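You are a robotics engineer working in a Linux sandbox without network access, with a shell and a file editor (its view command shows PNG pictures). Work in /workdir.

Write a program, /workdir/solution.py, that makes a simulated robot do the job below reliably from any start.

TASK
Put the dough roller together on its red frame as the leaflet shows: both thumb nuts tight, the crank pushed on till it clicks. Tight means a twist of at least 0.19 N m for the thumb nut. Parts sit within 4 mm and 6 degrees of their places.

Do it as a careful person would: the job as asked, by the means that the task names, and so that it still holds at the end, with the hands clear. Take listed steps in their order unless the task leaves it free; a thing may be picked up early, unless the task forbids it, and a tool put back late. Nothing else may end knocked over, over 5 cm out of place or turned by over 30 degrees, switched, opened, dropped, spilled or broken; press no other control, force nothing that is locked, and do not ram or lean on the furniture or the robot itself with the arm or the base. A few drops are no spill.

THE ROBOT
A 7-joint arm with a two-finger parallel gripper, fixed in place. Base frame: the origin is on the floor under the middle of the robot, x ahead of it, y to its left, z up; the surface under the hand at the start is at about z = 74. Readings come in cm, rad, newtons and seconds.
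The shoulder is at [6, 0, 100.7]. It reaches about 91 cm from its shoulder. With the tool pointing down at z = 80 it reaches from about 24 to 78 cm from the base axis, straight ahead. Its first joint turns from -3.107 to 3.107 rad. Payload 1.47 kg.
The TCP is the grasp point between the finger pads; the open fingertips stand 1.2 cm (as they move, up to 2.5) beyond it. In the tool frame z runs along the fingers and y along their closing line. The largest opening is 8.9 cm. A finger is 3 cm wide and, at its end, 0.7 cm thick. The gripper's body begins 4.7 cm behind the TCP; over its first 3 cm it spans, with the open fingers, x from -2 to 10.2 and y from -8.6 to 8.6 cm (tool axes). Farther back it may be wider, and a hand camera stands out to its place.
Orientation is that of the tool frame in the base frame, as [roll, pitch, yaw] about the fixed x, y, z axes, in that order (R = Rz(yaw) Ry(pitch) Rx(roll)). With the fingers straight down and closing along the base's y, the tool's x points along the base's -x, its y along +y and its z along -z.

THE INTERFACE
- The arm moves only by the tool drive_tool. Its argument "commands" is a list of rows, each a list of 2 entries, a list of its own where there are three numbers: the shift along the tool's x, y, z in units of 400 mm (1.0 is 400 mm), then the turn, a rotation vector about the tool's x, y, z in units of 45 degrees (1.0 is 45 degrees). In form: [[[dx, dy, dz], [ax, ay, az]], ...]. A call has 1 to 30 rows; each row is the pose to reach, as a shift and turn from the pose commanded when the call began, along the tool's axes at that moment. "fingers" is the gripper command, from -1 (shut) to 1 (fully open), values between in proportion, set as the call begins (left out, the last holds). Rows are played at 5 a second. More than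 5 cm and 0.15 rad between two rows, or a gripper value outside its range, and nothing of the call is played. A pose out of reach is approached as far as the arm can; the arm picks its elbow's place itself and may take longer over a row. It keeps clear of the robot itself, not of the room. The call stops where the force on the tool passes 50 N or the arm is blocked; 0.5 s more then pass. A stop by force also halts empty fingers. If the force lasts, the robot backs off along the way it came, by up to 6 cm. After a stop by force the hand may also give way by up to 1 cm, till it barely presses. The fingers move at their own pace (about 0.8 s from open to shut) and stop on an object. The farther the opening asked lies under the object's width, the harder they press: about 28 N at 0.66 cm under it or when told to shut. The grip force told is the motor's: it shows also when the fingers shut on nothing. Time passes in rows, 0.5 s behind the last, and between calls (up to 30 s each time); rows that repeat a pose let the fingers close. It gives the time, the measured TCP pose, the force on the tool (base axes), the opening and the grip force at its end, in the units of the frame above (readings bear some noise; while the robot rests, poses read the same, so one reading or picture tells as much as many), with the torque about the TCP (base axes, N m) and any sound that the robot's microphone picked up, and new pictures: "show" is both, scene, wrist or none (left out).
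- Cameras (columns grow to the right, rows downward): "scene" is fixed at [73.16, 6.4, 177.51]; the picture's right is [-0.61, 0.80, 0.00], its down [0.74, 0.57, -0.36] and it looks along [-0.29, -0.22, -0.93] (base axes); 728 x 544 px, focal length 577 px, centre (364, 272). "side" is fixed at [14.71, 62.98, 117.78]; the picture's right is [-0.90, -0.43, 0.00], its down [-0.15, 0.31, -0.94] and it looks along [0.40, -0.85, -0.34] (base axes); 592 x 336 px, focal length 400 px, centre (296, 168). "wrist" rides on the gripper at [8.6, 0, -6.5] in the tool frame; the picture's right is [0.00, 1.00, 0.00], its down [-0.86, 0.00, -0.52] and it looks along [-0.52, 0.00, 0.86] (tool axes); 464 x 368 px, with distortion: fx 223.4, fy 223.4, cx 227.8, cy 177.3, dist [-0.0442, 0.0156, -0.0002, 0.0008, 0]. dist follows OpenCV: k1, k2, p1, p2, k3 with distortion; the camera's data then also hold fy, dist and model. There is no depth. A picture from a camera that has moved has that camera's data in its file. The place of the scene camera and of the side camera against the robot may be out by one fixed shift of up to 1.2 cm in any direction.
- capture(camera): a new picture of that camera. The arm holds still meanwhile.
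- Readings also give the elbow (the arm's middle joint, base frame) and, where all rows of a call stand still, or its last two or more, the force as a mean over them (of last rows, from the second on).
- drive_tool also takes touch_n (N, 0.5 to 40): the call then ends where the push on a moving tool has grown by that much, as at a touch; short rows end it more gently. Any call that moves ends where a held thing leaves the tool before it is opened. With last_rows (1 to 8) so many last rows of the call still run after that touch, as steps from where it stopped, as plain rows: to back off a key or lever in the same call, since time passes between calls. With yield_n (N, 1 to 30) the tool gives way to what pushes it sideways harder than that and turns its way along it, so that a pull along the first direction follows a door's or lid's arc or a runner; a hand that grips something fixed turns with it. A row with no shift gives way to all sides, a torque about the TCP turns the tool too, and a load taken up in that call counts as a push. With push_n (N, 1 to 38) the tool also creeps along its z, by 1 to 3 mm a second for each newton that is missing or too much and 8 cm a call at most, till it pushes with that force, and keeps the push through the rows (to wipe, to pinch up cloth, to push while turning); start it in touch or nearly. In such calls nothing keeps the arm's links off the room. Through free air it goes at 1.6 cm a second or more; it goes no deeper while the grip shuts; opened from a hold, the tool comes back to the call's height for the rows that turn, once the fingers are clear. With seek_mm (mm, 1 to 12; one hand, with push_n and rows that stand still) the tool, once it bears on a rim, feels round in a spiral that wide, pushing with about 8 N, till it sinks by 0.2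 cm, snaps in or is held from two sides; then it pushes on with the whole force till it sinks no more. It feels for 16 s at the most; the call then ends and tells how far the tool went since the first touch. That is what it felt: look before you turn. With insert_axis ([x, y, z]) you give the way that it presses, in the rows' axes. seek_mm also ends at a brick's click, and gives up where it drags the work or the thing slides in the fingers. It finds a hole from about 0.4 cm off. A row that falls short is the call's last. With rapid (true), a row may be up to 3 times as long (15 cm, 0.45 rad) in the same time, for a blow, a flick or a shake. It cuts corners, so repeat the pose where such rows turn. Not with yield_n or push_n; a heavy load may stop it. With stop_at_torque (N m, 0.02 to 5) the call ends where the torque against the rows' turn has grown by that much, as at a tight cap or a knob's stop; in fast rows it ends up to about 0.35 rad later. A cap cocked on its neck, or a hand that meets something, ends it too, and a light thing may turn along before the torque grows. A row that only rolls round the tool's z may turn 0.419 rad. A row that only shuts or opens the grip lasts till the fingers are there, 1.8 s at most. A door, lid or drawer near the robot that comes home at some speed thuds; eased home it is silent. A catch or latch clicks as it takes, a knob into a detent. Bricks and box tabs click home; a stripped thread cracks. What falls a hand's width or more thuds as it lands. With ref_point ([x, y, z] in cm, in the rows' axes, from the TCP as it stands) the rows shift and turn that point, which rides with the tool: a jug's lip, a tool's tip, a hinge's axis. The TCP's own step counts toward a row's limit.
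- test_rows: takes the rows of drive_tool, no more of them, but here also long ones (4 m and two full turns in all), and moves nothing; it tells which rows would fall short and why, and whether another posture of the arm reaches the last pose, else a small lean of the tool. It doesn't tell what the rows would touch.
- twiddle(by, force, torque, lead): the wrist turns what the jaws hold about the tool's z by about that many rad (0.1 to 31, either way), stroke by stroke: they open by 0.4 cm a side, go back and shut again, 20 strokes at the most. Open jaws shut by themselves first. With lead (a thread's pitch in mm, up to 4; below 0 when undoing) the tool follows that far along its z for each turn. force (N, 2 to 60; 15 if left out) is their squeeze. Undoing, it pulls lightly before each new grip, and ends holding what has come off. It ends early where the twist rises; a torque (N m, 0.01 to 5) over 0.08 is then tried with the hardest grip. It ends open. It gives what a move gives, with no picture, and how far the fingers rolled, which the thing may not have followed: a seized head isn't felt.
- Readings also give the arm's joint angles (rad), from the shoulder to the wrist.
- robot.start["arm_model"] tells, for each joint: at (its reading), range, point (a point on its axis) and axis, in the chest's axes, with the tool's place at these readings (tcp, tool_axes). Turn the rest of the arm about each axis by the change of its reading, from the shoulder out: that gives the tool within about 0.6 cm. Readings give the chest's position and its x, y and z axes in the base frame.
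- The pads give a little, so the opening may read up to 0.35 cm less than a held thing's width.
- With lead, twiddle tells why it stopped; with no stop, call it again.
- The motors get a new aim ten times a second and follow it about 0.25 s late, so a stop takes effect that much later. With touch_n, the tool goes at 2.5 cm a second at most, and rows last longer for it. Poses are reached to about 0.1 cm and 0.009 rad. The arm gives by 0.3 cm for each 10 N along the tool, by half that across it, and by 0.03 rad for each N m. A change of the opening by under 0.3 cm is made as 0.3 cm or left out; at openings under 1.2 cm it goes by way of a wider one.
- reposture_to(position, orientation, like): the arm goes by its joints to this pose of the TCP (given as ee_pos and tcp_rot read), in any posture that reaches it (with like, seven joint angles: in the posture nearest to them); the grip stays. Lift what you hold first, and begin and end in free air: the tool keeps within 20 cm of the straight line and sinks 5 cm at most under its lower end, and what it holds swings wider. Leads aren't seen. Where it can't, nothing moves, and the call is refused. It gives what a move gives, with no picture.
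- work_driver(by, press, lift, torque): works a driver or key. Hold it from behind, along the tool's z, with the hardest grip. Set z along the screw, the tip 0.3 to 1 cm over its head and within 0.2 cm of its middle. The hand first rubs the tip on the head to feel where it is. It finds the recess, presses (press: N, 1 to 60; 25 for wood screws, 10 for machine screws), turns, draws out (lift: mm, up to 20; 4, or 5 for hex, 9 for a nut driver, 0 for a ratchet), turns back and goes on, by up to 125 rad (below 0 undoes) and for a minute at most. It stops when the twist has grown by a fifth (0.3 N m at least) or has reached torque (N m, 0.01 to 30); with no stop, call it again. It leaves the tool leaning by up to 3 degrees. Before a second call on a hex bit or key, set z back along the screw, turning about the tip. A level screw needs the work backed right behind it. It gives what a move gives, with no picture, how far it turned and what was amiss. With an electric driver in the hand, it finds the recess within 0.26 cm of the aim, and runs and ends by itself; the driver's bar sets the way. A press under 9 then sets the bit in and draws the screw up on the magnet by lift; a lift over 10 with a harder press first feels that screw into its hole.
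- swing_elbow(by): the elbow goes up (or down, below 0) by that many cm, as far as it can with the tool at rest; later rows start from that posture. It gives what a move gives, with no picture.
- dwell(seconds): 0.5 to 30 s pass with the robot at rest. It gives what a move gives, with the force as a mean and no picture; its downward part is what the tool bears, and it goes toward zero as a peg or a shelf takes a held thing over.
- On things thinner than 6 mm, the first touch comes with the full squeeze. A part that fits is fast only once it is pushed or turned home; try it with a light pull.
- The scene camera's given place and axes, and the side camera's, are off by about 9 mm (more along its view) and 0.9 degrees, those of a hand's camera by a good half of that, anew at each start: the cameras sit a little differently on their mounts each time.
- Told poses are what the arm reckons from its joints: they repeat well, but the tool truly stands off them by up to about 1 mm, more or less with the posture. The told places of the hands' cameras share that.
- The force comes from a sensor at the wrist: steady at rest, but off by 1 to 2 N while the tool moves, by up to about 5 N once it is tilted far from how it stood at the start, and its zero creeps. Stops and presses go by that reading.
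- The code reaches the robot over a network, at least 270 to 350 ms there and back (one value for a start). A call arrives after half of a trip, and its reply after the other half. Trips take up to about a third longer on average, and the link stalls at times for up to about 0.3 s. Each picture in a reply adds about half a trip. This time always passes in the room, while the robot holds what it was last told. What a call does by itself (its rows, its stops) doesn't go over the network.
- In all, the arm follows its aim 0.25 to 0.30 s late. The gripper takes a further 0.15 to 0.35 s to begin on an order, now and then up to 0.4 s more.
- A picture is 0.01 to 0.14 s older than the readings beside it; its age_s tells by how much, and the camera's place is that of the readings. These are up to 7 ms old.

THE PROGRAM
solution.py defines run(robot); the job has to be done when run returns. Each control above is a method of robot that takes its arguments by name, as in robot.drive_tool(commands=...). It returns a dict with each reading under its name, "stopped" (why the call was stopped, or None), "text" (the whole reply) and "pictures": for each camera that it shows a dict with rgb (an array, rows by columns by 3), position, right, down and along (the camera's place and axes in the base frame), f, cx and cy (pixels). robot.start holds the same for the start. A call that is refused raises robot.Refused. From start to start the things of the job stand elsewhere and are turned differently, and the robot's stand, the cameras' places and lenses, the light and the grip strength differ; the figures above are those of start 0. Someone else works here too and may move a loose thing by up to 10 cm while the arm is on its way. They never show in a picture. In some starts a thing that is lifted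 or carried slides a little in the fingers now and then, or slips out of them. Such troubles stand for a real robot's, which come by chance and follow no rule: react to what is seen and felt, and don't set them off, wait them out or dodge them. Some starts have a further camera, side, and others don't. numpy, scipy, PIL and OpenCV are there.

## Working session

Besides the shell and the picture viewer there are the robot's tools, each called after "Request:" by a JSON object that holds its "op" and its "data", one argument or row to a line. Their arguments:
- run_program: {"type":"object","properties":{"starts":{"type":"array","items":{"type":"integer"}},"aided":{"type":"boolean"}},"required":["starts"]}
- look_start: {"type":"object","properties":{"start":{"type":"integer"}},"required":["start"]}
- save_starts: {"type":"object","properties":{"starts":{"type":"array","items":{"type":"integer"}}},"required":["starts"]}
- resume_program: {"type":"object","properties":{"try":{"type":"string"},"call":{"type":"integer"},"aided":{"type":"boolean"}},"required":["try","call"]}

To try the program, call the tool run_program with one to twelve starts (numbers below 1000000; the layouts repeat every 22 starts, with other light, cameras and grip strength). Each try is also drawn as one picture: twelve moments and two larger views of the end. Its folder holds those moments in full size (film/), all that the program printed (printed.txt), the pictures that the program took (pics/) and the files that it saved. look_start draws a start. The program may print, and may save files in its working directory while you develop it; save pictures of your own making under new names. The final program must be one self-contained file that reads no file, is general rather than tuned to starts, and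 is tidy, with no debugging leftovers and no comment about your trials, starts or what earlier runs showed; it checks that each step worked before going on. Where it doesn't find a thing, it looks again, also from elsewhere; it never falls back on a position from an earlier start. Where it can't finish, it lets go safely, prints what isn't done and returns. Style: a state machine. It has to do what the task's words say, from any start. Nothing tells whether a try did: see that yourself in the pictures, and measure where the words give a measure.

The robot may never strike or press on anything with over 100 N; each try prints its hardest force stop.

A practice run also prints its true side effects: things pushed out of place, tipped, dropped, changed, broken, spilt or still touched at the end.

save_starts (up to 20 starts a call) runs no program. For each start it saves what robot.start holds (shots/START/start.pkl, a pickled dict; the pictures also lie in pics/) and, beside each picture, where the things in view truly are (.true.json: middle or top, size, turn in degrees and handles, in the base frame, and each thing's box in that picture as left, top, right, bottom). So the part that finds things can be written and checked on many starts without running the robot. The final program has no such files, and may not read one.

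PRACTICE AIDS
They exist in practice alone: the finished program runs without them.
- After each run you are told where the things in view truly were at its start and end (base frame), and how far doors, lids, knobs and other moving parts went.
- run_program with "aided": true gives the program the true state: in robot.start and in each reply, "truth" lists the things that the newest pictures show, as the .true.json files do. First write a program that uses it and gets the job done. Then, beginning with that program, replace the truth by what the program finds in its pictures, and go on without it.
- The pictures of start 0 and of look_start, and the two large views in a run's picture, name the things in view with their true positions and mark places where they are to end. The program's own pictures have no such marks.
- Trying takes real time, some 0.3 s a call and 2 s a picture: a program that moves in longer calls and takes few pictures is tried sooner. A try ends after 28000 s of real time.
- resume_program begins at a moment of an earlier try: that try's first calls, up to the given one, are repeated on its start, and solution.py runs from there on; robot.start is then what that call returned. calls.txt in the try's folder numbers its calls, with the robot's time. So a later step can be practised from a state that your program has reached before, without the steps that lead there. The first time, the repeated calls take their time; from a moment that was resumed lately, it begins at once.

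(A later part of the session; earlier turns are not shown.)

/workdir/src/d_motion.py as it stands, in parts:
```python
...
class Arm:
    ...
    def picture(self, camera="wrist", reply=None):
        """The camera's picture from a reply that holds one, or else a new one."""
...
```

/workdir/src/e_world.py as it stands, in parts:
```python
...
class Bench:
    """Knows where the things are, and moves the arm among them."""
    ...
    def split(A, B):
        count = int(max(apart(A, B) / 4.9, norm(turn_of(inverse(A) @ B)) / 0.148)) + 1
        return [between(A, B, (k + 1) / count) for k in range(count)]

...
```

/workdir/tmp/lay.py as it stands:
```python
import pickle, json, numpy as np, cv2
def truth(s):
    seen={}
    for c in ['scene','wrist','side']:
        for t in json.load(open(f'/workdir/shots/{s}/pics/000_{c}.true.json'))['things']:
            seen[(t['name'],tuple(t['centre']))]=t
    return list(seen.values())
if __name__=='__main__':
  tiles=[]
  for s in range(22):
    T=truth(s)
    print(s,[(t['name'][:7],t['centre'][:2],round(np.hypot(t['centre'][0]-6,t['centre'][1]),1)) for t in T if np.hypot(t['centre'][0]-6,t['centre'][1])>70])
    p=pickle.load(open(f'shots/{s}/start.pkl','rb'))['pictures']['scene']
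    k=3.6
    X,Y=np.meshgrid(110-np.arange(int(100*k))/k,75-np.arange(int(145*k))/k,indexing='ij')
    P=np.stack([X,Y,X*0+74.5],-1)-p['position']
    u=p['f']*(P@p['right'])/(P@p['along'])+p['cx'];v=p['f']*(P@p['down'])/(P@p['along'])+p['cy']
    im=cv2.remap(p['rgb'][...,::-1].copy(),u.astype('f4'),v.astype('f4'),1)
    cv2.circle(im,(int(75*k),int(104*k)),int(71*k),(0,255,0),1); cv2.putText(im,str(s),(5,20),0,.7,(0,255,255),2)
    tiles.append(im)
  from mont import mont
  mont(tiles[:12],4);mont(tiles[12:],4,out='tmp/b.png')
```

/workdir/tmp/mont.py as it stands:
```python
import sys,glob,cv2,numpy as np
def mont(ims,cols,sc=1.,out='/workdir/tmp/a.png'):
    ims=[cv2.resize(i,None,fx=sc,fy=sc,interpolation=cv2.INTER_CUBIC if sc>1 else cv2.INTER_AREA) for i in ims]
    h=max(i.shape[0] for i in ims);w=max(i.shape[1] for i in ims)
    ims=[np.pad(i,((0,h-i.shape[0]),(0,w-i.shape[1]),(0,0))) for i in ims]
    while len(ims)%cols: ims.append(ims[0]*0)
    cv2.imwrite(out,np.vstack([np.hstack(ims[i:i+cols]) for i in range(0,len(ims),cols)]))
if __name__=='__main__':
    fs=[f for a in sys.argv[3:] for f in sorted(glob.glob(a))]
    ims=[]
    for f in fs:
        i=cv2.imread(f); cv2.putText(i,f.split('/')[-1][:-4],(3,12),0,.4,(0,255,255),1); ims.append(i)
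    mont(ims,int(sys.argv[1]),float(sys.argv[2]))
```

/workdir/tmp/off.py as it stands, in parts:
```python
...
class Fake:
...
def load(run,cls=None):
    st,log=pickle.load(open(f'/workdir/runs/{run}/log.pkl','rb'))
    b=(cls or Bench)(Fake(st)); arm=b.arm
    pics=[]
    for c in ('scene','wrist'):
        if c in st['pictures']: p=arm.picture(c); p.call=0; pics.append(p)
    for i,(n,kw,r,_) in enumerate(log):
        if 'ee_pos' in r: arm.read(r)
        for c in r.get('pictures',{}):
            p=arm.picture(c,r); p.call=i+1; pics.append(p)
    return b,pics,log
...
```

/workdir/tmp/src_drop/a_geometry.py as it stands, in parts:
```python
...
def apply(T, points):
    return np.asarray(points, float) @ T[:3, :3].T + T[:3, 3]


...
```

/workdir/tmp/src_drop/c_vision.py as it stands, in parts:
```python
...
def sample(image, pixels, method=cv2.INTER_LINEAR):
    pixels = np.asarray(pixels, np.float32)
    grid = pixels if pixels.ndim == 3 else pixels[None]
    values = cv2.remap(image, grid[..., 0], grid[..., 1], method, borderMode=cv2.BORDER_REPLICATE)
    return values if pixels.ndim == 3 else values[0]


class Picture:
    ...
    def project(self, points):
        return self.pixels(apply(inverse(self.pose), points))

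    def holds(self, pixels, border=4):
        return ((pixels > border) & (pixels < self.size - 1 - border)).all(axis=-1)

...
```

```bash
cd /workdir; for s in 29 38 41 28; do echo == $s; cat runs/017_start$s/out.txt | cut -c1-190 | sed -n '/feed board #/,$p' | head -90; done
```

```text
== 29
feed board # 51 t 165.3 move [ -7.  33.  83. 323. -27.  20.] 6.5
  took [-0.01  0.05] sure 0.85 w 4.99
  hold [ 0.11  0.16 -0.12] [ 0.1 -0.7 -0.1] sure 0.54 w 4.99
feed board # 62 t 197.9 fit [-42.  42.  92. 180.  15.   0.] 2.5
  took [ 0.09 -0.06] sure 0.43 w 0.99
  hold [-0.17 -0.11  0.13] [ 0.2  0.1 -0.1] sure 0.35 w 0.99
  frame [-0.04  0.01] 0.09
  lowered [ 0.03 -0.06 -0.01] want -0.05 F [-0.1  2.2 -1.4]
  pulled [ 0.03  0.04 -0.03] F [-0.4  1.2 -1.6] w 0.99 False
  seated [ 0.06 -0.    0.02] [0.4 1.2 0. ] sure 0.93
feed board # 79 t 239.4 move [-8. 67. 83. 98. -3. 24.] 6.5
  took [-0.08 -0.07] sure 0.92 w 4.99
  hold [-0.09 -0.21 -0.03] [-0.  -0.   0.1] sure 0.60 w 4.99
feed board # 90 t 269.1 fit [-11.  64.  92. 180.  15.  -0.] 2.5
  took [-0.04 -0.14] sure 0.36 w 0.99
  hold [-0.09 -0.08  0.05] [ 0.2 -0.1  0.1] sure 0.47 w 0.99
  frame [-0.13 -0.04] 0.05
  lowered [-0.07  0.06 -0.01] want -0.05 F [-0.3  4.3 -1.3]
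  pulled [-0.01  0.15 -0.01] F [-0.2  1.8 -1.6] w 0.99 False
  seated [ 0.05 -0.07 -0.01] [0.3 1.1 0.1] sure 1.10
The dough roller is put together.
== 38
feed board # 43 t 149.6 move [ 49.  73.  83. 152.   4.  -2.] 6.5
  took [0.01 0.07] sure 0.89 w 5.04
  hold [-0.05  0.13  0.02] [ 0.  -0.4 -0. ] sure 0.76 w 4.99
feed board # 53 t 176.1 move [ 57.  51.  83.  42. -25. -23.] 6.5
  took [0.02 0.05] sure 0.90 w 4.99
setback: the part has left the fingers
  lost at [-14.7  11.9   9.1] # 60
  find feed boar [([22.9, 35.7, 74.0], 0, np.float64(0.96)), ([25.2, 34.8, 74.0], 0, np.float64(0.38)), ([31.6, 41.8, 79.2], 2, np.float64(0.13)), ([31.6, 41.8, 79.2], 1, np.float64(0.13))]
  find feed boar [([22.9, 35.8, 74.0], 0, np.float64(0.82)), ([20.3, 36.9, 74.0], 0, np.float64(0.29)), ([20.3, 40.6, 79.2], 2, np.float64(0.15)), ([20.3, 40.6, 79.2], 1, np.float64(0.15))]
feed board # 64 t 214.1 move [ 71.  40.  83.  86.  -2. -34.] 6.5
  took [0.03 0.01] sure 0.87 w 4.99
  hold [-0.08 -0.05 -0.01] [ 0.   0.5 -0. ] sure 0.55 w 4.99
feed board # 74 t 238.7 fit [ 60.  47.  92. 180.  15.   0.] 2.5
  took [-0.03 -0.05] sure 0.77 w 1.01
  hold [ 0.42 -0.08 -0.  ] [ 0.5  6.2 -0.3] sure 0.45 w 1.01
  frame [0.   0.03] 0.00
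  lowered [-0.03 -0.04  0.38] want -0.05 F [-0.4  1.5 -1. ]
  pulled [-0.05  0.61  0.39] F [-0.6  1.6 -0.8] w 1.03 True
setback: the feed board does not go on its pin
  hold [-0.57  0.06  0.51] [-0.1 -8.1 -0.4] sure 0.47 w 1.03
  frame [-0.    0.06] -0.01
  lowered [-0.03  0.01 -0.03] want -0.05 F [-0.5  1.2 -1.5]
  pulled [ 0.03  0.03 -0.04] F [ 0.2  0.8 -1.4] w 1.01 False
  seated [-0.02  0.08  0.01] [ 0.3  0.1 -0. ] sure 0.93
feed board # 99 t 292.5 move [ 10.  68.  83. 195.  25.   7.] 6.5
  took [ 0.06 -0.05] sure 0.88 w 4.99
  hold [-0.09 -0.1  -0.02] [ 0.1 -0.4  0. ] sure 0.55 w 4.99
feed board # 109 t 318.1 fit [ 11.  55.  92. 180.  15.  -0.] 2.5
  took [-0.14  0.04] sure 0.36 w 1.01
  hold [ 0.03 -0.02  0.04] [-0.1 -0.2 -0.7] sure 0.39 w 1.01
  frame [-0.03 -0.09] 0.02
  lowered [-0.06  0.01 -0.08] want -0.05 F [-1.3  3.2 -1.5]
  pulled [-0.04  0.17 -0.02] F [ 0.2  1.9 -0.9] w 1.01 False
  seated [-0.04  0.05  0.08] [-0.5  0.1  0.1] sure 1.12
The dough roller is put together.
== 41
feed board # 46 t 156.8 move [ -5.  70.  82. 170.   0.   0.] 6.5
  took [-0.07  0.05] sure 0.93 w 5.02
setback: the part has left the fingers
  lost at [14.8  7.5  4. ] # 51
  find feed boar [([75.9, -5.6, 74.0], 0, np.float64(0.94)), ([78.7, -6.4, 74.0], 0, np.float64(0.34)), ([79.2, -7.1, 79.2], 2, np.float64(0.3)), ([79.2, -7.1, 79.2], 1, np.float64(0.3))]
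  find feed boar [([75.9, -5.6, 74.0], 0, np.float64(0.87)), ([78.9, -6.5, 74.0], 0, np.float64(0.28)), ([78.0, -1.8, 79.2], 1, np.float64(0.09)), ([78.0, -1.8, 79.2], 2, np.float64(0.09))]
feed board # 56 t 185.4 move [ -5.  70.  82. 169.   0.   0.] 6.5
  took [-0.04  0.02] sure 0.91 w 5.02
  hold [-0.04 -0.13  0.26] [-0.  -0.1 -0.1] sure 0.75 w 5.02
feed board # 66 t 211.9 move [-51.  56.  83. 318. -25.  23.] 6.5
  took [-0.02  0.03] sure 0.79 w 5.02
  hold [-0.02 -0.17  0.12] [-0.2  0.2  0.3] sure 0.48 w 5.02
feed board # 77 t 244.5 fit [-48.  52.  92. 180.  15.   0.] 2.5
  took [-0.19 -0.04] sure 0.35 w 0.99
  hold [-0.04 -0.03  0.06] [-0.4  0.7  0.1] sure 0.64 w 0.99
  frame [-0.01  0.  ] 0.00
  lowered [ 0.04  0.03 -0.05] want -0.05 F [-0.5  0.9  0.7]
  pulled [-0.02  0.13 -0.04] F [-0.1 -0.7  0.2] w 0.99 False
  seated [ 0.04 -0.13  0.04] [ 0.3 -0.3 -0.4] sure 1.00
  rake [ 1.2  -4.03  3.11] [ 1.21 -3.9   2.93] 4.02 None [-0.653, 1.508, 0.089, 0.611, 0.01, 0.112, -0.119]
  raked [-6.74 -3.96  3.23] None [-0.665, 1.058, 0.051, 1.297, 0.021, 0.12, -0.093]
  find feed boar [([76.7, -43.9, 74.0], 0, np.float64(1.15)), ([80.1, -43.9, 74.0], 0, np.float64(0.37))]
feed board # 100 t 303.6 move [-34.  80.  83. 214.  28.  19.] 6.5
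  took [-0.01 -0.02] sure 0.86 w 5.02
  hold [-0.12 -0.11  0.06] [-0.1  0.7  0.2] sure 0.51 w 5.02
feed board # 111 t 331.4 fit [-44.  54.  92. 180.  15.  -0.] 2.5
  see feed boar moved 0.21 sure 0.64
  took [ 0.47 -0.06] sure 0.32 w 0.99
setback: the part has left the fingers
  lost at [-16.4 -23.3   9.2] # 116
  find feed boar [([43.0, -47.3, 74.0], 0, np.float64(1.06)), ([44.0, -44.4, 74.0], 0, np.float64(0.34)), ([55.4, -26.9, 79.2], 2, np.float64(0.25)), ([54.4, -26.9, 79.2], 1, np.float64(0.25
  find feed boar [([42.9, -47.2, 74.0], 0, np.float64(0.9)), ([42.0, -49.9, 74.0], 0, np.float64(0.28)), ([48.3, -47.4, 79.2], 1, np.float64(0.07)), ([48.3, -47.4, 79.2], 2, np.float64(0.07)
feed board # 120 t 358.5 move [-55.  62.  83. 305. -15.  21.] 6.5
  took [ 0.   -0.02] sure 0.77 w 5.02
setback: the part has left the fingers
  lost at [-17.3 -33.1   8.8] # 126
  find feed boar [([42.9, -46.0, 74.0], 0, np.float64(0.67)), ([41.7, -53.8, 74.0], 0, np.float64(0.16)), ([34.6, -60.0, 79.2], 1, np.float64(0.1)), ([34.6, -58.7, 79.2], 2, np.float64(0.09)
  find feed boar [([42.9, -45.9, 74.0], 0, np.float64(0.81)), ([40.5, -47.7, 74.0], 0, np.float64(0.25)), ([44.2, -41.0, 79.2], 1, np.float64(0.06)), ([44.0, -41.2, 79.2], 2, np.float64(0.04
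feed board # 130 t 394.2 move [-55.  59.  83. 272.  -1.  34.] 6.5
  took [0.01 0.01] sure 0.90 w 5.02
setback: the part has left the fingers
  lost at [-21.6 -28.2   8.1] # 136
  find feed boar [([46.2, -50.8, 79.2], 1, np.float64(0.36)), ([47.1, -49.9, 79.2], 2, np.float64(0.26)), ([22.5, -55.4, 74.0], 0, np.float64(0.21)), ([39.9, -53.2, 74.0], 0, np.float64(0.18
  find feed boar [([22.4, -29.0, 74.0], 0, np.float64(0.3)), ([26.8, -47.9, 74.0], 0, np.float64(0.16)), ([27.2, -51.0, 79.2], 2, np.float64(0.15)), ([27.2, -51.0, 79.2], 1, np.float64(0.15)
  find feed boar [([41.5, -56.8, 74.0], 0, np.float64(0.22)), ([42.3, -53.4, 74.0], 0, np.float64(0.2)), ([32.0, -67.9, 79.2], 1, np.float64(0.16)), ([47.6, -51.4, 79.2], 2, np.float64(0.14)
  find feed boar [([27.1, -42.4, 79.2], 2, np.float64(0.17)), ([40.2, -34.9, 74.0], 0, np.float64(0.15)), ([26.9, -50.2, 74.0], 0, np.float64(0.13)), ([47.3, -40.2, 79.2], 2, np.float64(0.08
  find feed boar [([35.2, -20.8, 74.0], 0, np.float64(0.15)), ([53.7, -22.4, 79.2], 1, np.float64(0.09)), ([53.7, -22.3, 79.2], 2, np.float64(0.08)), ([58.7, -27.3, 79.2], 2, np.float64(0.07
  find feed boar [([33.0, -13.1, 79.2], 1, np.float64(0.19)), ([27.1, -18.7, 74.0], 0, np.float64(0.18)), ([27.1, -24.5, 74.0], 0, np.float64(0.15)), ([31.5, -14.7, 79.2], 2, np.float64(0.15
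  find feed boar [([67.9, -44.8, 74.0], 0, np.float64(0.17)), ([69.4, -47.8, 79.2], 1, np.float64(0.14)), ([67.7, -47.9, 74.0], 0, np.float64(0.14)), ([60.9, -50.6, 79.2], 1, np.float64(0.05
  find feed boar [([55.1, -55.7, 79.2], 2, np.float64(0.12)), ([52.8, -52.9, 74.0], 0, np.float64(0.11)), ([55.1, -55.6, 79.2], 1, np.float64(0.1)), ([71.9, -41.2, 74.0], 0, np.float64(0.09)
  find feed boar [([63.1, -25.7, 79.2], 2, np.float64(0.13)), ([63.3, -25.6, 79.2], 1, np.float64(0.12)), ([78.5, -22.3, 74.0], 0, np.float64(0.11)), ([70.2, -25.4, 79.2], 2, np.float64(0.04
  find feed boar [([51.4, -20.9, 74.0], 0, np.float64(0.22)), ([65.3, -3.1, 74.0], 0, np.float64(0.13)), ([56.3, -23.9, 79.2], 1, np.float64(0.06)), ([56.5, -24.9, 79.2], 2, np.float64(0.03)
  find feed boar [([33.2, 19.5, 79.2], 2, np.float64(0.32)), ([28.0, 12.3, 74.0], 0, np.float64(0.21)), ([37.1, 18.8, 79.2], 1, np.float64(0.19)), ([28.0, 15.5, 74.0], 0, np.float64(0.16))]
  find feed boar [([27.7, -4.5, 74.0], 0, np.float64(0.18)), ([27.6, 0.1, 74.0], 0, np.float64(0.17)), ([33.4, 11.9, 79.2], 2, np.float64(0.13)), ([33.4, 11.8, 79.2], 1, np.float64(0.11))]
  find feed boar [([70.4, 26.1, 74.0], 0, np.float64(0.16)), ([73.4, 26.1, 74.0], 0, np.float64(0.15)), ([78.7, 26.3, 79.2], 2, np.float64(0.04)), ([78.7, 26.3, 79.2], 1, np.float64(0.04))]
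  find feed boar [([53.3, 0.6, 74.0], 0, np.float64(0.17)), ([66.0, 26.5, 74.0], 0, np.float64(0.09)), ([63.4, -2.0, 79.2], 2, np.float64(0.02)), ([60.9, -3.5, 79.2], 1, 0.0)]
setback: the feed board is not to be seen
Not done: feed board
== 28
feed board # 44 t 153.9 move [ -7.  63.  83. 203. -13.  -5.] 6.5
  took [-0.12 -0.02] sure 0.97 w 5.0
  hold [-0.08  0.06  0.03] [-0.1  0.  -0. ] sure 0.68 w 5.0
feed board # 54 t 179.8 fit [-25.  51.  92. 180.  15.  -0.] 2.5
  took [-0.12 -0.02] sure 0.42 w 1.0
  hold [-0.11 -0.04  0.13] [0.2 0.4 0.2] sure 0.52 w 1.0
  frame [-0.04  0.01] 0.05
  lowered [ 0.06 -0.   -0.01] want -0.05 F [-0.4 -0.6  1.9]
  pulled [ 0.07  0.09 -0.06] F [-0.2 -1.6  1. ] w 1.0 False
  seated [-0.   -0.1   0.04] [1.  1.2 0.1] sure 0.87
feed board # 71 t 222.9 move [  8.  65.  82. 176.   0.   0.] 6.5
  took [-0.04 -0.03] sure 1.00 w 5.0
  hold [ 0.03 -0.1  -0.  ] [ 0.  -0.   0.1] sure 0.94 w 5.0
feed board # 81 t 246.2 move [ 19.  60.  83. 132.  23. -25.] 6.5
  took [-0.03  0.08] sure 1.03 w 5.0
  hold [-0.09 -0.12 -0.12] [ 0.   0.  -0.1] sure 0.54 w 5.0
feed board # 91 t 271.5 fit [ 17.  64.  92. 181.  15.   0.] 2.5
  see feed boar moved 0.05 sure 0.51
  find feed boar [([66.0, 16.2, 79.2], 1, np.float64(0.42)), ([64.8, 14.1, 74.0], 0, np.float64(0.33)), ([67.2, 19.9, 79.2], 2, np.float64(0.32)), ([70.5, 21.3, 74.0], 0, np.float64(0.17))]
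  find feed boar [([62.4, 13.5, 74.0], 0, np.float64(0.35)), ([60.4, 18.1, 74.0], 0, np.float64(0.31))]
  find feed boar [([62.6, 11.9, 74.0], 0, np.float64(0.15)), ([68.3, 14.8, 74.0], 0, np.float64(0.12))]
  find feed boar [([59.8, 13.3, 74.0], 0, np.float64(0.22)), ([68.4, 41.2, 74.0], 0, np.float64(0.16))]
  find feed boar [([60.6, 15.3, 74.0], 0, np.float64(0.3)), ([86.8, 20.9, 74.0], 0, np.float64(0.3))]
  find feed boar [([55.7, -11.8, 74.0], 0, np.float64(0.35)), ([68.8, -2.3, 74.0], 0, np.float64(0.18))]
  find feed boar [([56.1, -12.4, 74.0], 0, np.float64(0.26)), ([55.5, -15.2, 74.0], 0, np.float64(0.2))]
  find feed boar [([49.1, 29.8, 74.0], 0, np.float64(0.16)), ([52.1, 31.0, 74.0], 0, np.float64(0.12))]
  find feed boar [([47.2, 12.6, 74.0], 0, np.float64(0.13)), ([22.3, 20.6, 74.0], 0, np.float64(0.08))]
  find feed boar [([51.9, -9.1, 74.0], 0, np.float64(0.28)), ([48.7, -8.2, 74.0], 0, 0.0)]
  find feed boar [([22.7, 5.1, 74.0], 0, np.float64(0.13)), ([22.7, 1.7, 74.0], 0, np.float64(0.11))]
  find feed boar [([53.6, -25.9, 74.0], 0, np.float64(0.24)), ([54.3, -23.0, 74.0], 0, np.float64(0.23))]
  find feed boar [([54.7, -23.5, 74.0], 0, np.float64(0.22)), ([53.9, -26.4, 74.0], 0, np.float64(0.15))]
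  find feed boar [([43.8, -44.3, 74.0], 0, np.float64(0.15)), ([38.3, -37.9, 74.0], 0, np.float64(0.13))]
  find feed boar [([41.6, -23.7, 74.0], 0, np.float64(0.21)), ([22.1, -22.3, 74.0], 0, np.float64(0.12))]
setback: the feed board is not to be seen
  find feed boar [([68.8, 20.2, 79.2], 1, np.float64(0.64)), ([66.3, 18.4, 79.2], 1, np.float64(0.6)), ([66.3, 18.4, 79.2], 2, np.float64(0.6)), ([58.1, 17.3, 74.0], 0, np.float64(0.38))]
  find feed boar [([71.6, 18.5, 79.2], 2, np.float64(0.27)), ([72.2, 18.0, 79.2], 1, np.float64(0.26)), ([67.9, 21.7, 79.2], 1, np.float64(0.19)), ([67.9, 21.7, 79.2], 2, np.float64(0.18))]
  find feed boar [([66.6, 17.5, 79.2], 2, np.float64(0.61)), ([66.3, 18.5, 79.2], 1, np.float64(0.59)), ([64.6, 17.9, 79.2], 1, np.float64(0.46)), ([60.2, 19.0, 74.0], 0, np.float64(0.39))]
  find feed boar [([66.3, 18.4, 79.2], 1, np.float64(0.48)), ([66.6, 17.5, 79.2], 2, np.float64(0.47)), ([68.1, 20.7, 79.2], 2, np.float64(0.29)), ([68.0, 20.7, 79.2], 1, np.float64(0.29))]
  find feed boar [([70.7, 20.4, 79.2], 2, np.float64(0.71)), ([66.3, 18.5, 79.2], 1, np.float64(0.47)), ([66.3, 18.5, 79.2], 2, np.float64(0.47)), ([59.8, 15.7, 74.0], 0, np.float64(0.22))]
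  find feed boar [([68.8, 21.9, 79.2], 1, np.float64(0.26)), ([68.8, 21.9, 79.2], 2, np.float64(0.26)), ([73.1, 17.8, 79.2], 2, np.float64(0.22)), ([69.9, 23.6, 79.2], 1, np.float64(0.18))]
  find feed boar [([66.6, 17.5, 79.2], 2, np.float64(0.7)), ([66.3, 18.4, 79.2], 1, np.float64(0.66)), ([70.8, 20.8, 79.2], 1, np.float64(0.58)), ([70.8, 20.8, 79.2], 2, np.float64(0.58))]
  find feed boar [([66.3, 18.4, 79.2], 2, np.float64(0.52)), ([66.3, 18.4, 79.2], 1, np.float64(0.51)), ([68.0, 20.5, 79.2], 1, np.float64(0.26)), ([68.2, 17.9, 79.2], 2, np.float64(0.07))]
  find feed boar [([70.7, 20.4, 79.2], 2, np.float64(0.69)), ([66.3, 18.4, 79.2], 2, np.float64(0.48)), ([66.3, 18.4, 79.2], 1, np.float64(0.48)), ([71.9, 21.4, 74.0], 0, np.float64(0.24))]
  find feed boar [([69.0, 21.9, 79.2], 1, np.float64(0.34)), ([68.8, 22.0, 79.2], 2, np.float64(0.27)), ([73.1, 17.9, 79.2], 2, np.float64(0.23)), ([69.9, 23.6, 79.2], 1, np.float64(0.18))]
  find feed boar [([66.3, 18.5, 79.2], 2, np.float64(0.67)), ([66.3, 18.5, 79.2], 1, np.float64(0.67)), ([70.5, 20.8, 79.2], 2, np.float64(0.57)), ([70.5, 20.8, 79.2], 1, np.float64(0.57))]
  find feed boar [([66.6, 17.5, 79.2], 2, np.float64(0.47)), ([66.3, 18.5, 79.2], 1, np.float64(0.4)), ([68.2, 21.8, 79.2], 2, np.float64(0.29)), ([68.0, 20.7, 79.2], 1, np.float64(0.22))]
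  find feed boar [([68.8, 20.2, 79.2], 1, np.float64(0.64)), ([66.3, 18.5, 79.2], 1, np.float64(0.6)), ([66.3, 18.5, 79.2], 2, np.float64(0.6)), ([58.0, 17.2, 74.0], 0, np.float64(0.37))]
  find feed boar [([66.6, 17.5, 79.2], 1, np.float64(0.48)), ([72.2, 18.0, 79.2], 2, np.float64(0.26)), ([67.9, 21.7, 79.2], 2, np.float64(0.17)), ([67.9, 21.7, 79.2], 1, np.float64(0.17))]
  find feed boar [([66.3, 18.5, 79.2], 2, np.float64(0.57)), ([66.3, 18.5, 79.2], 1, np.float64(0.57)), ([65.9, 18.3, 79.2], 1, np.float64(0.53)), ([60.2, 19.0, 74.0], 0, np.float64(0.38))]
  find feed boar [([66.6, 17.5, 79.2], 2, np.float64(0.51)), ([66.3, 18.5, 79.2], 1, np.float64(0.5)), ([68.1, 21.4, 79.2], 2, np.float64(0.23)), ([67.9, 20.6, 79.2], 1, np.float64(0.2))]
  find feed boar [([66.3, 18.5, 79.2], 2, np.float64(0.58)), ([66.3, 18.5, 79.2], 1, np.float64(0.58)), ([65.6, 16.1, 79.2], 1, np.float64(0.55)), ([60.5, 18.0, 74.0], 0, np.float64(0.38))]
  find feed boar [([66.6, 17.5, 79.2], 2, np.float64(0.48)), ([66.3, 18.5, 79.2], 1, np.float64(0.42)), ([68.1, 21.4, 79.2], 2, np.float64(0.23)), ([68.0, 20.7, 79.2], 1, np.float64(0.22))]
  find feed boar [([68.8, 20.2, 79.2], 1, np.float64(0.64)), ([66.3, 18.5, 79.2], 1, np.float64(0.58)), ([66.3, 18.5, 79.2], 2, np.float64(0.58)), ([60.5, 18.0, 74.0], 0, np.float64(0.4))]
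  find feed boar [([71.4, 18.6, 79.2], 2, np.float64(0.33)), ([72.5, 17.8, 79.2], 1, np.float64(0.25)), ([68.0, 21.8, 79.2], 2, np.float64(0.17)), ([68.0, 21.8, 79.2], 1, np.float64(0.17))]
  find feed boar [([66.3, 18.5, 79.2], 2, np.float64(0.58)), ([66.3, 18.4, 79.2], 1, np.float64(0.57)), ([64.4, 17.8, 79.2], 1, np.float64(0.47)), ([67.2, 18.7, 79.2], 2, np.float64(0.37))]
  find feed boar [([66.6, 17.5, 79.2], 2, np.float64(0.47)), ([66.3, 18.5, 79.2], 1, np.float64(0.4)), ([68.2, 21.8, 79.2], 2, np.float64(0.29)), ([68.0, 20.7, 79.2], 1, np.float64(0.22))]
  find feed boar [([66.3, 18.4, 79.2], 1, np.float64(0.58)), ([66.3, 18.4, 79.2], 2, np.float64(0.58)), ([67.7, 16.8, 79.2], 1, np.float64(0.38)), ([64.6, 20.7, 74.0], 0, np.float64(0.35))]
  find feed boar [([66.6, 17.5, 79.2], 2, np.float64(0.48)), ([66.3, 18.5, 79.2], 1, np.float64(0.41)), ([68.1, 21.4, 79.2], 2, np.float64(0.23)), ([68.0, 20.8, 79.2], 1, np.float64(0.22))]
  find feed boar [([66.3, 18.5, 79.2], 1, np.float64(0.56)), ([66.3, 18.5, 79.2], 2, np.float64(0.56)), ([64.5, 20.7, 74.0], 0, np.float64(0.34)), ([68.2, 17.0, 79.2], 2, np.float64(0.29))]
  find feed boar [([66.6, 17.5, 79.2], 2, np.float64(0.48)), ([66.3, 18.5, 79.2], 1, np.float64(0.4)), ([68.1, 21.4, 79.2], 2, np.float64(0.23)), ([67.9, 20.5, 79.2], 1, np.float64(0.2))]
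  find feed boar [([66.3, 18.5, 79.2], 2, np.float64(0.57)), ([66.3, 18.5, 79.2], 1, np.float64(0.57)), ([60.6, 18.0, 74.0], 0, np.float64(0.39)), ([64.5, 20.7, 74.0], 0, np.float64(0.35))]
  find feed boar [([66.6, 17.5, 79.2], 2, np.float64(0.46)), ([66.3, 18.5, 79.2], 1, np.float64(0.38)), ([68.2, 21.8, 79.2], 2, np.float64(0.29)), ([68.0, 20.8, 79.2], 1, np.float64(0.21))]
  find feed boar [([66.3, 18.5, 79.2], 2, np.float64(0.59)), ([66.3, 18.5, 79.2], 1, np.float64(0.59)), ([60.5, 18.0, 74.0], 0, np.float64(0.4)), ([64.6, 20.7, 74.0], 0, np.float64(0.35))]
  find feed boar [([66.6, 17.4, 79.2], 2, np.float64(0.47)), ([66.3, 18.5, 79.2], 1, np.float64(0.4)), ([68.1, 21.4, 79.2], 2, np.float64(0.22)), ([68.0, 20.7, 79.2], 1, np.float64(0.22))]
  find feed boar [([66.3, 18.5, 79.2], 2, np.float64(0.57)), ([66.3, 18.5, 79.2], 1, np.float64(0.57)), ([60.5, 18.0, 74.0], 0, np.float64(0.38)), ([68.5, 17.0, 79.2], 2, np.float64(0.27))]
  find feed boar [([66.6, 17.5, 79.2], 2, np.float64(0.5)), ([66.3, 18.5, 79.2], 1, np.float64(0.44)), ([68.1, 21.4, 79.2], 2, np.float64(0.22)), ([67.9, 20.6, 79.2], 1, np.float64(0.21))]
  find feed boar [([66.3, 18.5, 79.2], 1, np.float64(0.56)), ([66.3, 18.5, 79.2], 2, np.float64(0.56)), ([60.5, 18.0, 74.0], 0, np.float64(0.37)), ([64.5, 20.7, 74.0], 0, np.float64(0.33))]
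  find feed boar [([66.6, 17.5, 79.2], 2, np.float64(0.47)), ([66.3, 18.5, 79.2], 1, np.float64(0.4)), ([68.1, 21.4, 79.2], 2, np.float64(0.22)), ([67.9, 20.6, 79.2], 1, np.float64(0.2))]
  find feed boar [([66.3, 18.5, 79.2], 2, np.float64(0.57)), ([66.3, 18.5, 79.2], 1, np.float64(0.57)), ([60.5, 18.0, 74.0], 0, np.float64(0.38)), ([64.6, 20.7, 74.0], 0, np.float64(0.36))]
  find feed boar [([66.6, 17.5, 79.2], 2, np.float64(0.47)), ([66.3, 18.5, 79.2], 1, np.float64(0.4)), ([68.1, 21.4, 79.2], 2, np.float64(0.23)), ([67.9, 20.6, 79.2], 1, np.float64(0.2))]
  find feed boar [([66.3, 18.4, 79.2], 2, np.float64(0.58)), ([66.3, 18.4, 79.2], 1, np.float64(0.58)), ([60.5, 18.0, 74.0], 0, np.float64(0.36)), ([64.6, 20.7, 74.0], 0, np.float64(0.34))]
  find feed boar [([66.6, 17.5, 79.2], 2, np.float64(0.45)), ([66.3, 18.5, 79.2], 1, np.float64(0.38)), ([68.0, 21.4, 79.2], 2, np.float64(0.23)), ([67.9, 20.7, 79.2], 1, np.float64(0.22))]
  find feed boar [([66.3, 18.5, 79.2], 1, np.float64(0.57)), ([66.3, 18.5, 79.2], 2, np.float64(0.57)), ([60.5, 18.1, 74.0], 0, np.float64(0.37)), ([64.5, 20.7, 74.0], 0, np.float64(0.33))]
  find feed boar [([66.6, 17.5, 79.2], 2, np.float64(0.49)), ([66.3, 18.5, 79.2], 1, np.float64(0.45)), ([68.1, 21.4, 79.2], 2, np.float64(0.23)), ([68.0, 20.8, 79.2], 1, np.float64(0.22))]
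  find feed boar [([66.3, 18.5, 79.2], 1, np.float64(0.57)), ([66.3, 18.5, 79.2], 2, np.float64(0.57)), ([60.5, 18.0, 74.0], 0, np.float64(0.38)), ([64.5, 20.7, 74.0], 0, np.float64(0.32))]
  find feed boar [([66.6, 17.5, 79.2], 2, np.float64(0.49)), ([66.3, 18.5, 79.2], 1, np.float64(0.43)), ([68.2, 21.8, 79.2], 1, np.float64(0.29)), ([68.2, 21.7, 79.2], 2, np.float64(0.26))]
  find feed boar [([66.3, 18.5, 79.2], 2, np.float64(0.58)), ([66.3, 18.5, 79.2], 1, np.float64(0.58)), ([60.6, 18.0, 74.0], 0, np.float64(0.38)), ([64.5, 20.7, 74.0], 0, np.float64(0.34))]
  find feed boar [([66.3, 18.5, 79.2], 2, np.float64(0.45)), ([66.3, 18.5, 79.2], 1, np.float64(0.45)), ([68.1, 21.4, 79.2], 2, np.float64(0.22)), ([68.0, 20.8, 79.2], 1, np.float64(0.21))]
  find feed boar [([66.3, 18.5, 79.2], 1, np.float64(0.58)), ([66.3, 18.5, 79.2], 2, np.float64(0.58)), ([58.0, 17.3, 74.0], 0, np.float64(0.36)), ([68.4, 17.0, 79.2], 2, np.float64(0.29))]
  find feed boar [([66.3, 18.5, 79.2], 2, np.float64(0.47)), ([66.3, 18.5, 79.2], 1, np.float64(0.47)), ([68.1, 21.4, 79.2], 2, np.float64(0.22)), ([68.0, 20.8, 79.2], 1, np.float64(0.21))]
  find feed boar [([66.3, 18.5, 79.2], 2, np.float64(0.56)), ([66.3, 18.5, 79.2], 1, np.float64(0.56)), ([60.6, 18.0, 74.0], 0, np.float64(0.36)), ([64.6, 20.7, 74.0], 0, np.float64(0.36))]
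  find feed boar [([66.3, 18.5, 79.2], 2, np.float64(0.44)), ([66.3, 18.5, 79.2], 1, np.float64(0.44)), ([68.1, 21.4, 79.2], 2, np.float64(0.22)), ([67.9, 20.5, 79.2], 1, np.float64(0.2))]
  find feed boar [([66.3, 18.5, 79.2], 1, np.float64(0.58)), ([66.3, 18.5, 79.2], 2, np.float64(0.58)), ([60.5, 18.0, 74.0], 0, np.float64(0.37)), ([64.5, 20.7, 74.0], 0, np.float64(0.34))]
  find feed boar [([66.6, 17.4, 79.2], 2, np.float64(0.44)), ([66.3, 18.5, 79.2], 1, np.float64(0.34)), ([68.1, 21.5, 79.2], 2, np.float64(0.23)), ([68.0, 20.7, 79.2], 1, np.float64(0.22))]
  find feed boar [([66.3, 18.5, 79.2], 2, np.float64(0.57)), ([66.3, 18.5, 79.2], 1, np.float64(0.57)), ([60.5, 18.1, 74.0], 0, np.float64(0.37)), ([64.7, 20.8, 74.0], 0, np.float64(0.33))]
  find feed boar [([66.3, 18.5, 79.2], 2, np.float64(0.35)), ([66.3, 18.5, 79.2], 1, np.float64(0.35)), ([68.2, 21.8, 79.2], 2, np.float64(0.29)), ([68.0, 20.8, 79.2], 1, np.float64(0.22))]
  find feed boar [([66.3, 18.5, 79.2], 2, np.float64(0.57)), ([66.3, 18.5, 79.2], 1, np.float64(0.57)), ([60.5, 18.0, 74.0], 0, np.float64(0.38)), ([67.7, 16.8, 79.2], 2, np.float64(0.36))]
  find feed boar [([66.6, 17.5, 79.2], 2, np.float64(0.47)), ([66.3, 18.5, 79.2], 1, np.float64(0.39)), ([68.1, 21.4, 79.2], 2, np.float64(0.23)), ([67.9, 20.5, 79.2], 1, np.float64(0.2))]
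  find feed boar [([66.3, 18.5, 79.2], 2, np.float64(0.58)), ([66.3, 18.5, 79.2], 1, np.float64(0.58)), ([60.6, 18.0, 74.0], 0, np.float64(0.39)), ([64.6, 20.7, 74.0], 0, np.float64(0.34))]
  find feed boar [([66.6, 17.5, 79.2], 2, np.float64(0.51)), ([66.3, 18.5, 79.2], 1, np.float64(0.49)), ([68.1, 21.4, 79.2], 2, np.float64(0.22)), ([67.9, 20.6, 79.2], 1, np.float64(0.2))]
```

```bash
cd /workdir; cat tmp/lg.py tmp/dm.py; for r in "49 52" "114 117" "124 127" "134 137"; do python3 tmp/lg.py 017_start41 $r | cut -c1-260; echo; done; python3 tmp/lg.py 017_start38 58 61 | cut -c1-260; head -12 runs/017_start41/out.txt | cut -c1-200; ls runs/017_start41 runs/017_start41/film
```

```text
import pickle,sys
st,log=pickle.load(open(f'/workdir/runs/{sys.argv[1]}/log.pkl','rb'))
a,b=(int(sys.argv[2]),int(sys.argv[3])) if len(sys.argv)>2 else (1,len(log))
full=len(sys.argv)>4
if a<=1: print('start',st['ee_pos'],st['tcp_rot'],st['joint angles'])
for i,(n,kw,r,dt) in enumerate(log,1):
    if a<=i<=b:
        o={k:(round(v,2) if isinstance(v,float) else v) for k,v in kw.items() if k!='commands'}
        if full: print(i,n,len(kw.get('commands',[])),o,r['text'].replace('\n',' | '))
        else:
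            extra={k:v for k,v in r.items() if k not in ('stopped','text','t','ee_pos','tcp_rot','contact_force','torque','opening','grasp_force','joint angles','elbow',"joints allow a turn about the tool's z of",'chest position','chest axes','pictures','truth','taken','mean force') and not k.startswith('stopped in')}
            print(i,n[:5],len(kw.get('commands',[])),o,r.get('t'),r.get('ee_pos'),'F',r.get('contact_force'),'w',r.get('opening'),(r.get('stopped') or '')[:60],extra or '')
import sys,cv2,numpy as np
run=sys.argv[1]; ids=sys.argv[2:]
ims=[]
for i in ids:
    im=cv2.imread(f'/workdir/runs/{run}/dbg{int(i):03d}.jpg'); 
    if len(ids)>4: im=cv2.resize(im,None,fx=.6,fy=.6,interpolation=cv2.INTER_AREA)
    elif len(ids)>2: im=cv2.resize(im,None,fx=.8,fy=.8,interpolation=cv2.INTER_AREA)
    cv2.putText(im,i,(5,20),0,.7,(0,255,255),2); ims.append(im)
c=3 if len(ids)>4 else 2
while len(ims)%c: ims.append(0*ims[0])
cv2.imwrite('/workdir/tmp/m.jpg',np.vstack([np.hstack(ims[k:k+c]) for k in range(0,len(ims),c)]))
49 drive 2 {'fingers': 0.46} 163.7 [75.87, -6.03, 79.64] F [-0.1, -0.3, 0.3] w 6.47  
50 drive 7 {'touch_n': 4} 166.0 [75.9, -6.04, 76.42] F [0.1, -0.4, 0.2] w 6.47  
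51 drive 5 {'show': 'wrist', 'fingers': -1.0} 168.3 [75.9, -6.05, 76.46] F [-0.1, -0.2, 0.2] w 5.02  
52 drive 2 {} 170.1 [75.84, -6.03, 80.42] F [0.2, -0.1, 0.2] w 3.23 stopped in row 2: the held thing left the tool; the commande 

114 drive 3 {} 331.4 [41.97, -38.8, 88.61] F [-0.3, -0.8, 0.0] w 6.24  
115 drive 23 {'show': 'wrist', 'fingers': -0.44} 337.0 [44.36, -37.52, 92.15] F [0.0, -0.3, 0.3] w 2.51  
116 drive 2 {'fingers': -0.44} 338.9 [44.42, -37.28, 89.37] F [-0.1, -0.2, 0.0] w 2.51  
117 drive 7 {'touch_n': 4} 341.2 [44.39, -37.3, 86.16] F [-0.2, -0.3, 0.3] w 2.51  

124 drive 28 {'show': 'wrist', 'fingers': 0.46} 366.5 [41.56, -50.88, 82.82] F [0.0, -0.4, 0.2] w 6.47  
125 drive 2 {'fingers': 0.46} 368.2 [41.46, -50.98, 80.08] F [-0.4, -0.5, 0.2] w 6.47  
126 drive 7 {'touch_n': 4} 370.4 [41.52, -50.99, 76.83] F [0.0, -0.3, 0.1] w 6.47  
127 drive 5 {'show': 'wrist', 'fingers': -1.0} 372.9 [41.52, -50.99, 76.82] F [-0.2, -0.5, 0.2] w 5.02  

134 drive 25 {'show': 'wrist', 'fingers': 0.46} 402.0 [39.37, -48.57, 82.82] F [-0.2, -0.5, 0.2] w 6.47  
135 drive 2 {'fingers': 0.46} 403.8 [39.28, -48.52, 80.01] F [-0.2, -0.4, 0.1] w 6.47  
136 drive 7 {'touch_n': 4} 406.0 [39.28, -48.49, 76.88] F [0.0, -0.3, 0.1] w 6.47  
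137 drive 5 {'show': 'wrist', 'fingers': -1.0} 408.5 [39.28, -48.49, 76.87] F [-0.1, -0.5, 0.2] w 5.02  

58 drive 5 {'show': 'wrist', 'fingers': -1.0} 190.3 [33.46, 43.08, 76.91] F [-0.2, 0.7, 0.0] w 4.99  
59 drive 2 {} 191.8 [33.4, 43.11, 80.9] F [-0.2, 0.2, -0.9] w 4.99  
60 drive 23 {'show': 'wrist'} 196.8 [35.56, 38.36, 88.08] F [0.7, 0.7, -0.1] w 2.93 stopped in row 18: the held thing left the tool; the command 
61 drive 4 {'fingers': 0.26} 199.5 [35.56, 38.35, 88.07] F [0.8, 0.4, 0.2] w 5.57  
setback: the frame could not be measured
brass bearing block # 10 t 40.4 fit [-17.  45.  83. 200.   0.   0.] 3.4
  took [-0.02 -0.02] sure 1.56 w 1.91
  hold [ 0.01  0.01 -0.03] [ 0.1  0.1 -0.1] sure 1.61 w 1.91
  frame [-0.07  0.04] 0.01
  lowered [-0.01  0.    2.01] want 1.98 F [-0.1  0.  -0.3]
  seated [-0.01  0.01 -0.02] [-0.2 -0.1  0. ] sure 1.12
brass bearing block # 22 t 96.5 fit [-21.  69.  83. 170.   0.   0.] 3.4
  took [-0.08  0.07] sure 1.61 w 1.88
  hold [0.   0.02 0.2 ] [ 0.  -0.3  0.1] sure 1.58 w 1.88
  frame [-0.02  0.01] 0.03
  lowered [ 0.02 -0.01  1.76] want 1.73 F [-0.1 -0.2 -0.5]
runs/017_start41:
calls.txt
dbg000.jpg
dbg001.jpg
dbg002.jpg
dbg003.jpg
dbg004.jpg
dbg005.jpg
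dbg006.jpg
dbg007.jpg
dbg008.jpg
dbg009.jpg
dbg010.jpg
dbg011.jpg
dbg012.jpg
dbg013.jpg
dbg014.jpg
dbg015.jpg
dbg016.jpg
dbg017.jpg
dbg018.jpg
dbg019.jpg
dbg020.jpg
dbg021.jpg
dbg022.jpg
dbg023.jpg
dbg024.jpg
dbg025.jpg
dbg026.jpg
dbg027.jpg
dbg028.jpg
dbg029.jpg
dbg030.jpg
film
film.png
log.pkl
out.txt
pics
printed.txt
solution.py
state01_22.pkl
state02_34.pkl
state03_46.pkl
state04_94.pkl

runs/017_start41/film:
00_0s.png
01_22s.png
02_71s.png
03_97s.png
04_126s.png
05_151s.png
06_196s.png
07_232s.png
08_300s.png
09_378s.png
10_453s.png
11_542s.png
```

```bash
cd /workdir; cat > tmp/t22.py <<'E'
import glob,re,os,sys
for d in sorted(glob.glob('/workdir/runs/0*_start*')):
    if int(os.path.basename(d)[:3])<int(sys.argv[1]): continue
    f=d+'/out.txt'
    if not os.path.exists(f): f=d+'/printed.txt'
    if not os.path.exists(f): continue
    out=[]
    for l in open(f):
        m=re.match(r'^([a-z\- ]+) # \d+ t \S+ (\w+)',l)
        if m: out.append(m.group(1)[:2]+('' if m.group(2)=='fit' else "'"))
        m=re.match(r'  hold \[(.*?)\]',l)
        if m and out:
            z=float(m.group(1).split()[2])
            if z>0.15: out[-1]+=f'({z})'
        if 'left the fingers' in l and out: out[-1]+='LOST'
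    print(os.path.basename(d),' '.join(out))
E
python3 tmp/t22.py 8; for r in "118 119" "128 129" "138 139"; do python3 tmp/lg.py 017_start41 $r | cut -c1-200; done
```

```text
008_start11 
009_start0 
009_start1 
009_start2 
009_start3 
009_start4 
009_start5 
010_start16 
010_start19 
010_start21 
010_start3 
011_start0 br'(0.18) br' br'
011_start1 br'
011_start16 br'
011_start21 br' br'
012_start0 br br' br lo sp sp(0.21) sh to to fe fe fe fe to th th' th cr' cr
012_start1 br br br br lo sp sp' sp sh to to' to fe fe' fe to th th th th th
012_start2 br br lo sp sp sh to to fe fe to th' th th' th cr
012_start4 br br lo sp sp sh to to' to fe fe' fe' fe' fe' fe' fe' fe to' to th th cr
013_start0 feLOSTLOST
013_start16 fe' fe fe' fe fe fe(0.45)
013_start2 fe feLOSTLOST
013_start5 fe fe fe
014_start0 br br' br lo feLOST fe fe cr' cr
014_start16 br br lo fe' fe fe cr'(0.4) cr
014_start2 br br lo feLOST fe fe
014_start5 br br' br lo fe' fe fe cr'(0.38) cr
015_start0 fe
015_start16 fe' fe
015_start2 feLOSTLOST
015_start5 fe' fe
016_start2 fe
017_start28 br br lo fe' fe fe' fe' fe
017_start29 br br' br lo fe' fe fe' fe
017_start38 br br lo fe' fe'LOST fe' fe(0.51) fe' fe
017_start41 br br(0.2) lo fe'LOST fe'(0.26) fe' fe fe' feLOST fe'LOST fe'LOST
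118 drive 5 {'show': 'wrist', 'fingers': -1.0} 343.7 [44.39, -37.3, 86.13] F [-0.4, -0.2, 0.2] w 0.99  
119 drive 2 {} 345.4 [44.38, -37.29, 90.16] F [0.0, -0.4, 0.2] w 0.0 stopped in row 2: the held thing left the tool; the commande 
128 drive 2 {} 374.5 [41.5, -50.97, 80.86] F [0.0, -0.7, -0.1] w 5.02  
129 drive 19 {} 377.8 [40.63, -49.48, 85.3] F [-0.2, -0.3, 0.3] w 0.0 stopped in row 9: the held thing left the tool; the commande 
138 drive 2 {} 410.2 [39.25, -48.49, 80.83] F [-0.1, -0.5, -0.2] w 5.02  
139 drive 30 {'show': 'wrist'} 417.3 [37.22, -43.6, 86.49] F [0.0, -0.8, 0.3] w 3.43 stopped in row 30: the held thing left the tool; the command 
```

```bash
cd /workdir; python3 tmp/dm.py 017_start41 9 14 15 16 17 24
```

```text
(no output)
```

View /workdir/tmp/m.jpg

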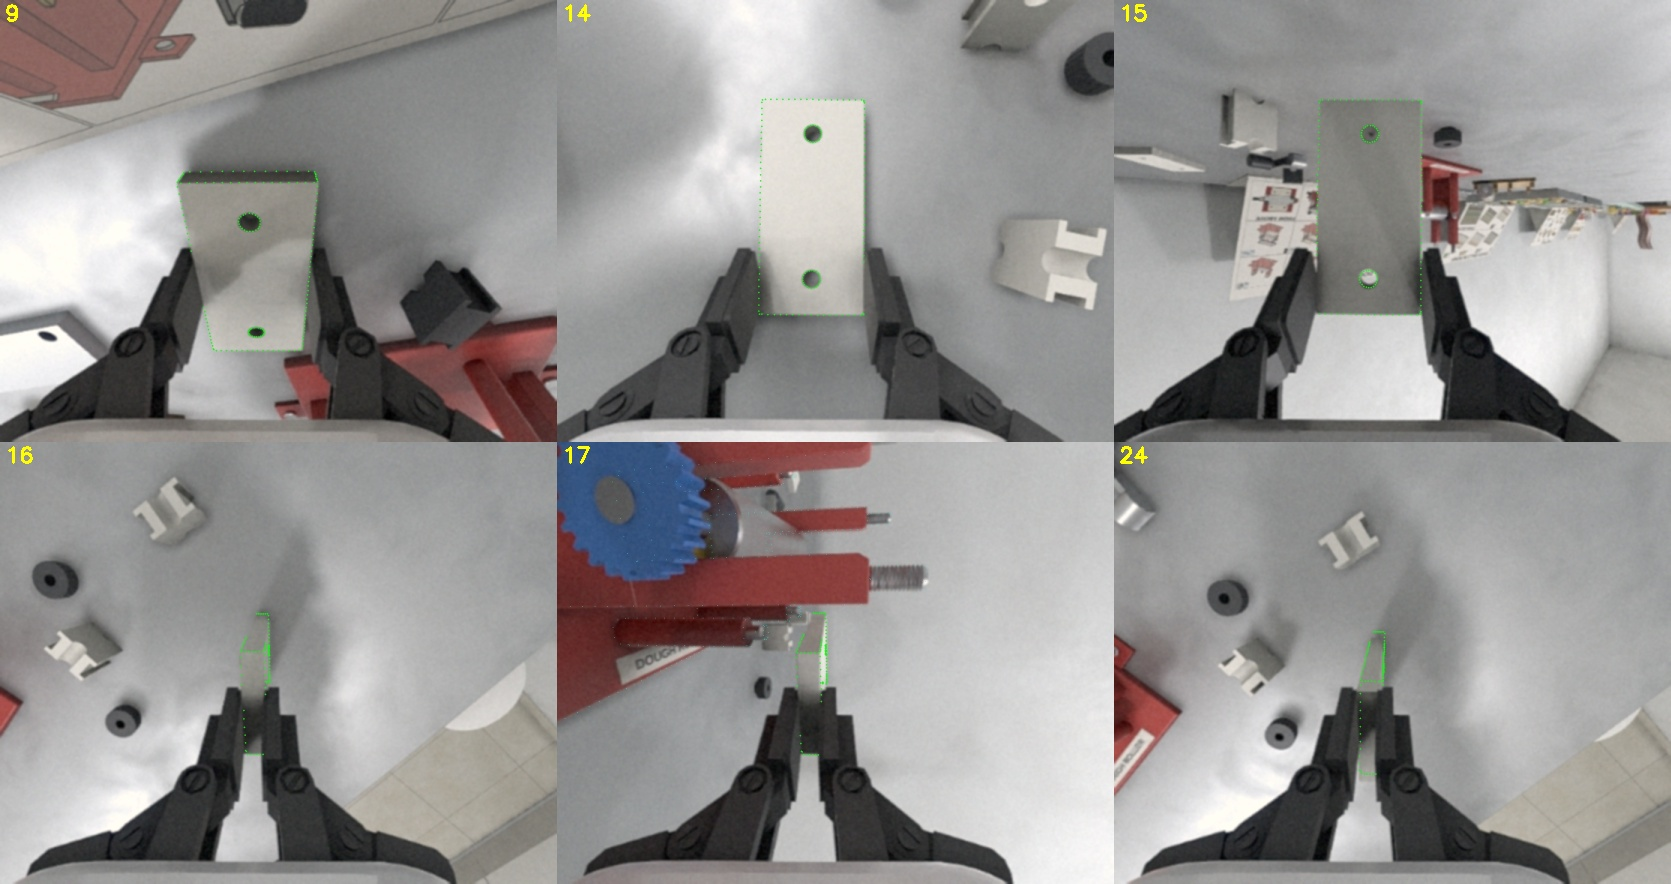

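```bash
cd /workdir/tmp; cat > t23.py <<'E'
from off import *
ims=[]
for run in ('017_start41','017_start28','017_start38'):
    st,log=pickle.load(open(f'/workdir/runs/{run}/log.pkl','rb'))
    b=Bench(Fake(st)); d=pickle.load(open(sorted(glob.glob(f'/workdir/runs/{run}/state01*'))[0],'rb'))
    p=b.arm.picture('scene'); F=d['frame']
    g=np.stack(np.meshgrid(np.arange(-45,45,.2),np.arange(70,-70,-.2)),-1); pts=apply(F,np.dstack([g,0*g[...,0]]))
    px=p.project(pts); im=sample(p.rgb,px); im[~p.holds(px,0)]=0; im=np.clip(im[...,::-1],0,255).astype('u1').copy()
    cv2.rectangle(im,(int((-22+45)/.2),int((70-34)/.2)),(int((18+45)/.2),int((70+46)/.2)),(0,255,0))
    for x in range(-40,41,10): cv2.putText(im,str(x),(int((x+45)/.2)-8,12),0,.4,(0,255,255))
    for y in range(-60,61,10): cv2.putText(im,str(y),(0,int((70-y)/.2)+4),0,.4,(0,255,255))
    ims.append(im); print(F[:2,3])
cv2.imwrite('m.jpg',np.hstack(ims))
E
python3 t23.py
```

```text
[ 60.881 -13.515]
[55.928  1.438]
[52.59  40.557]
```

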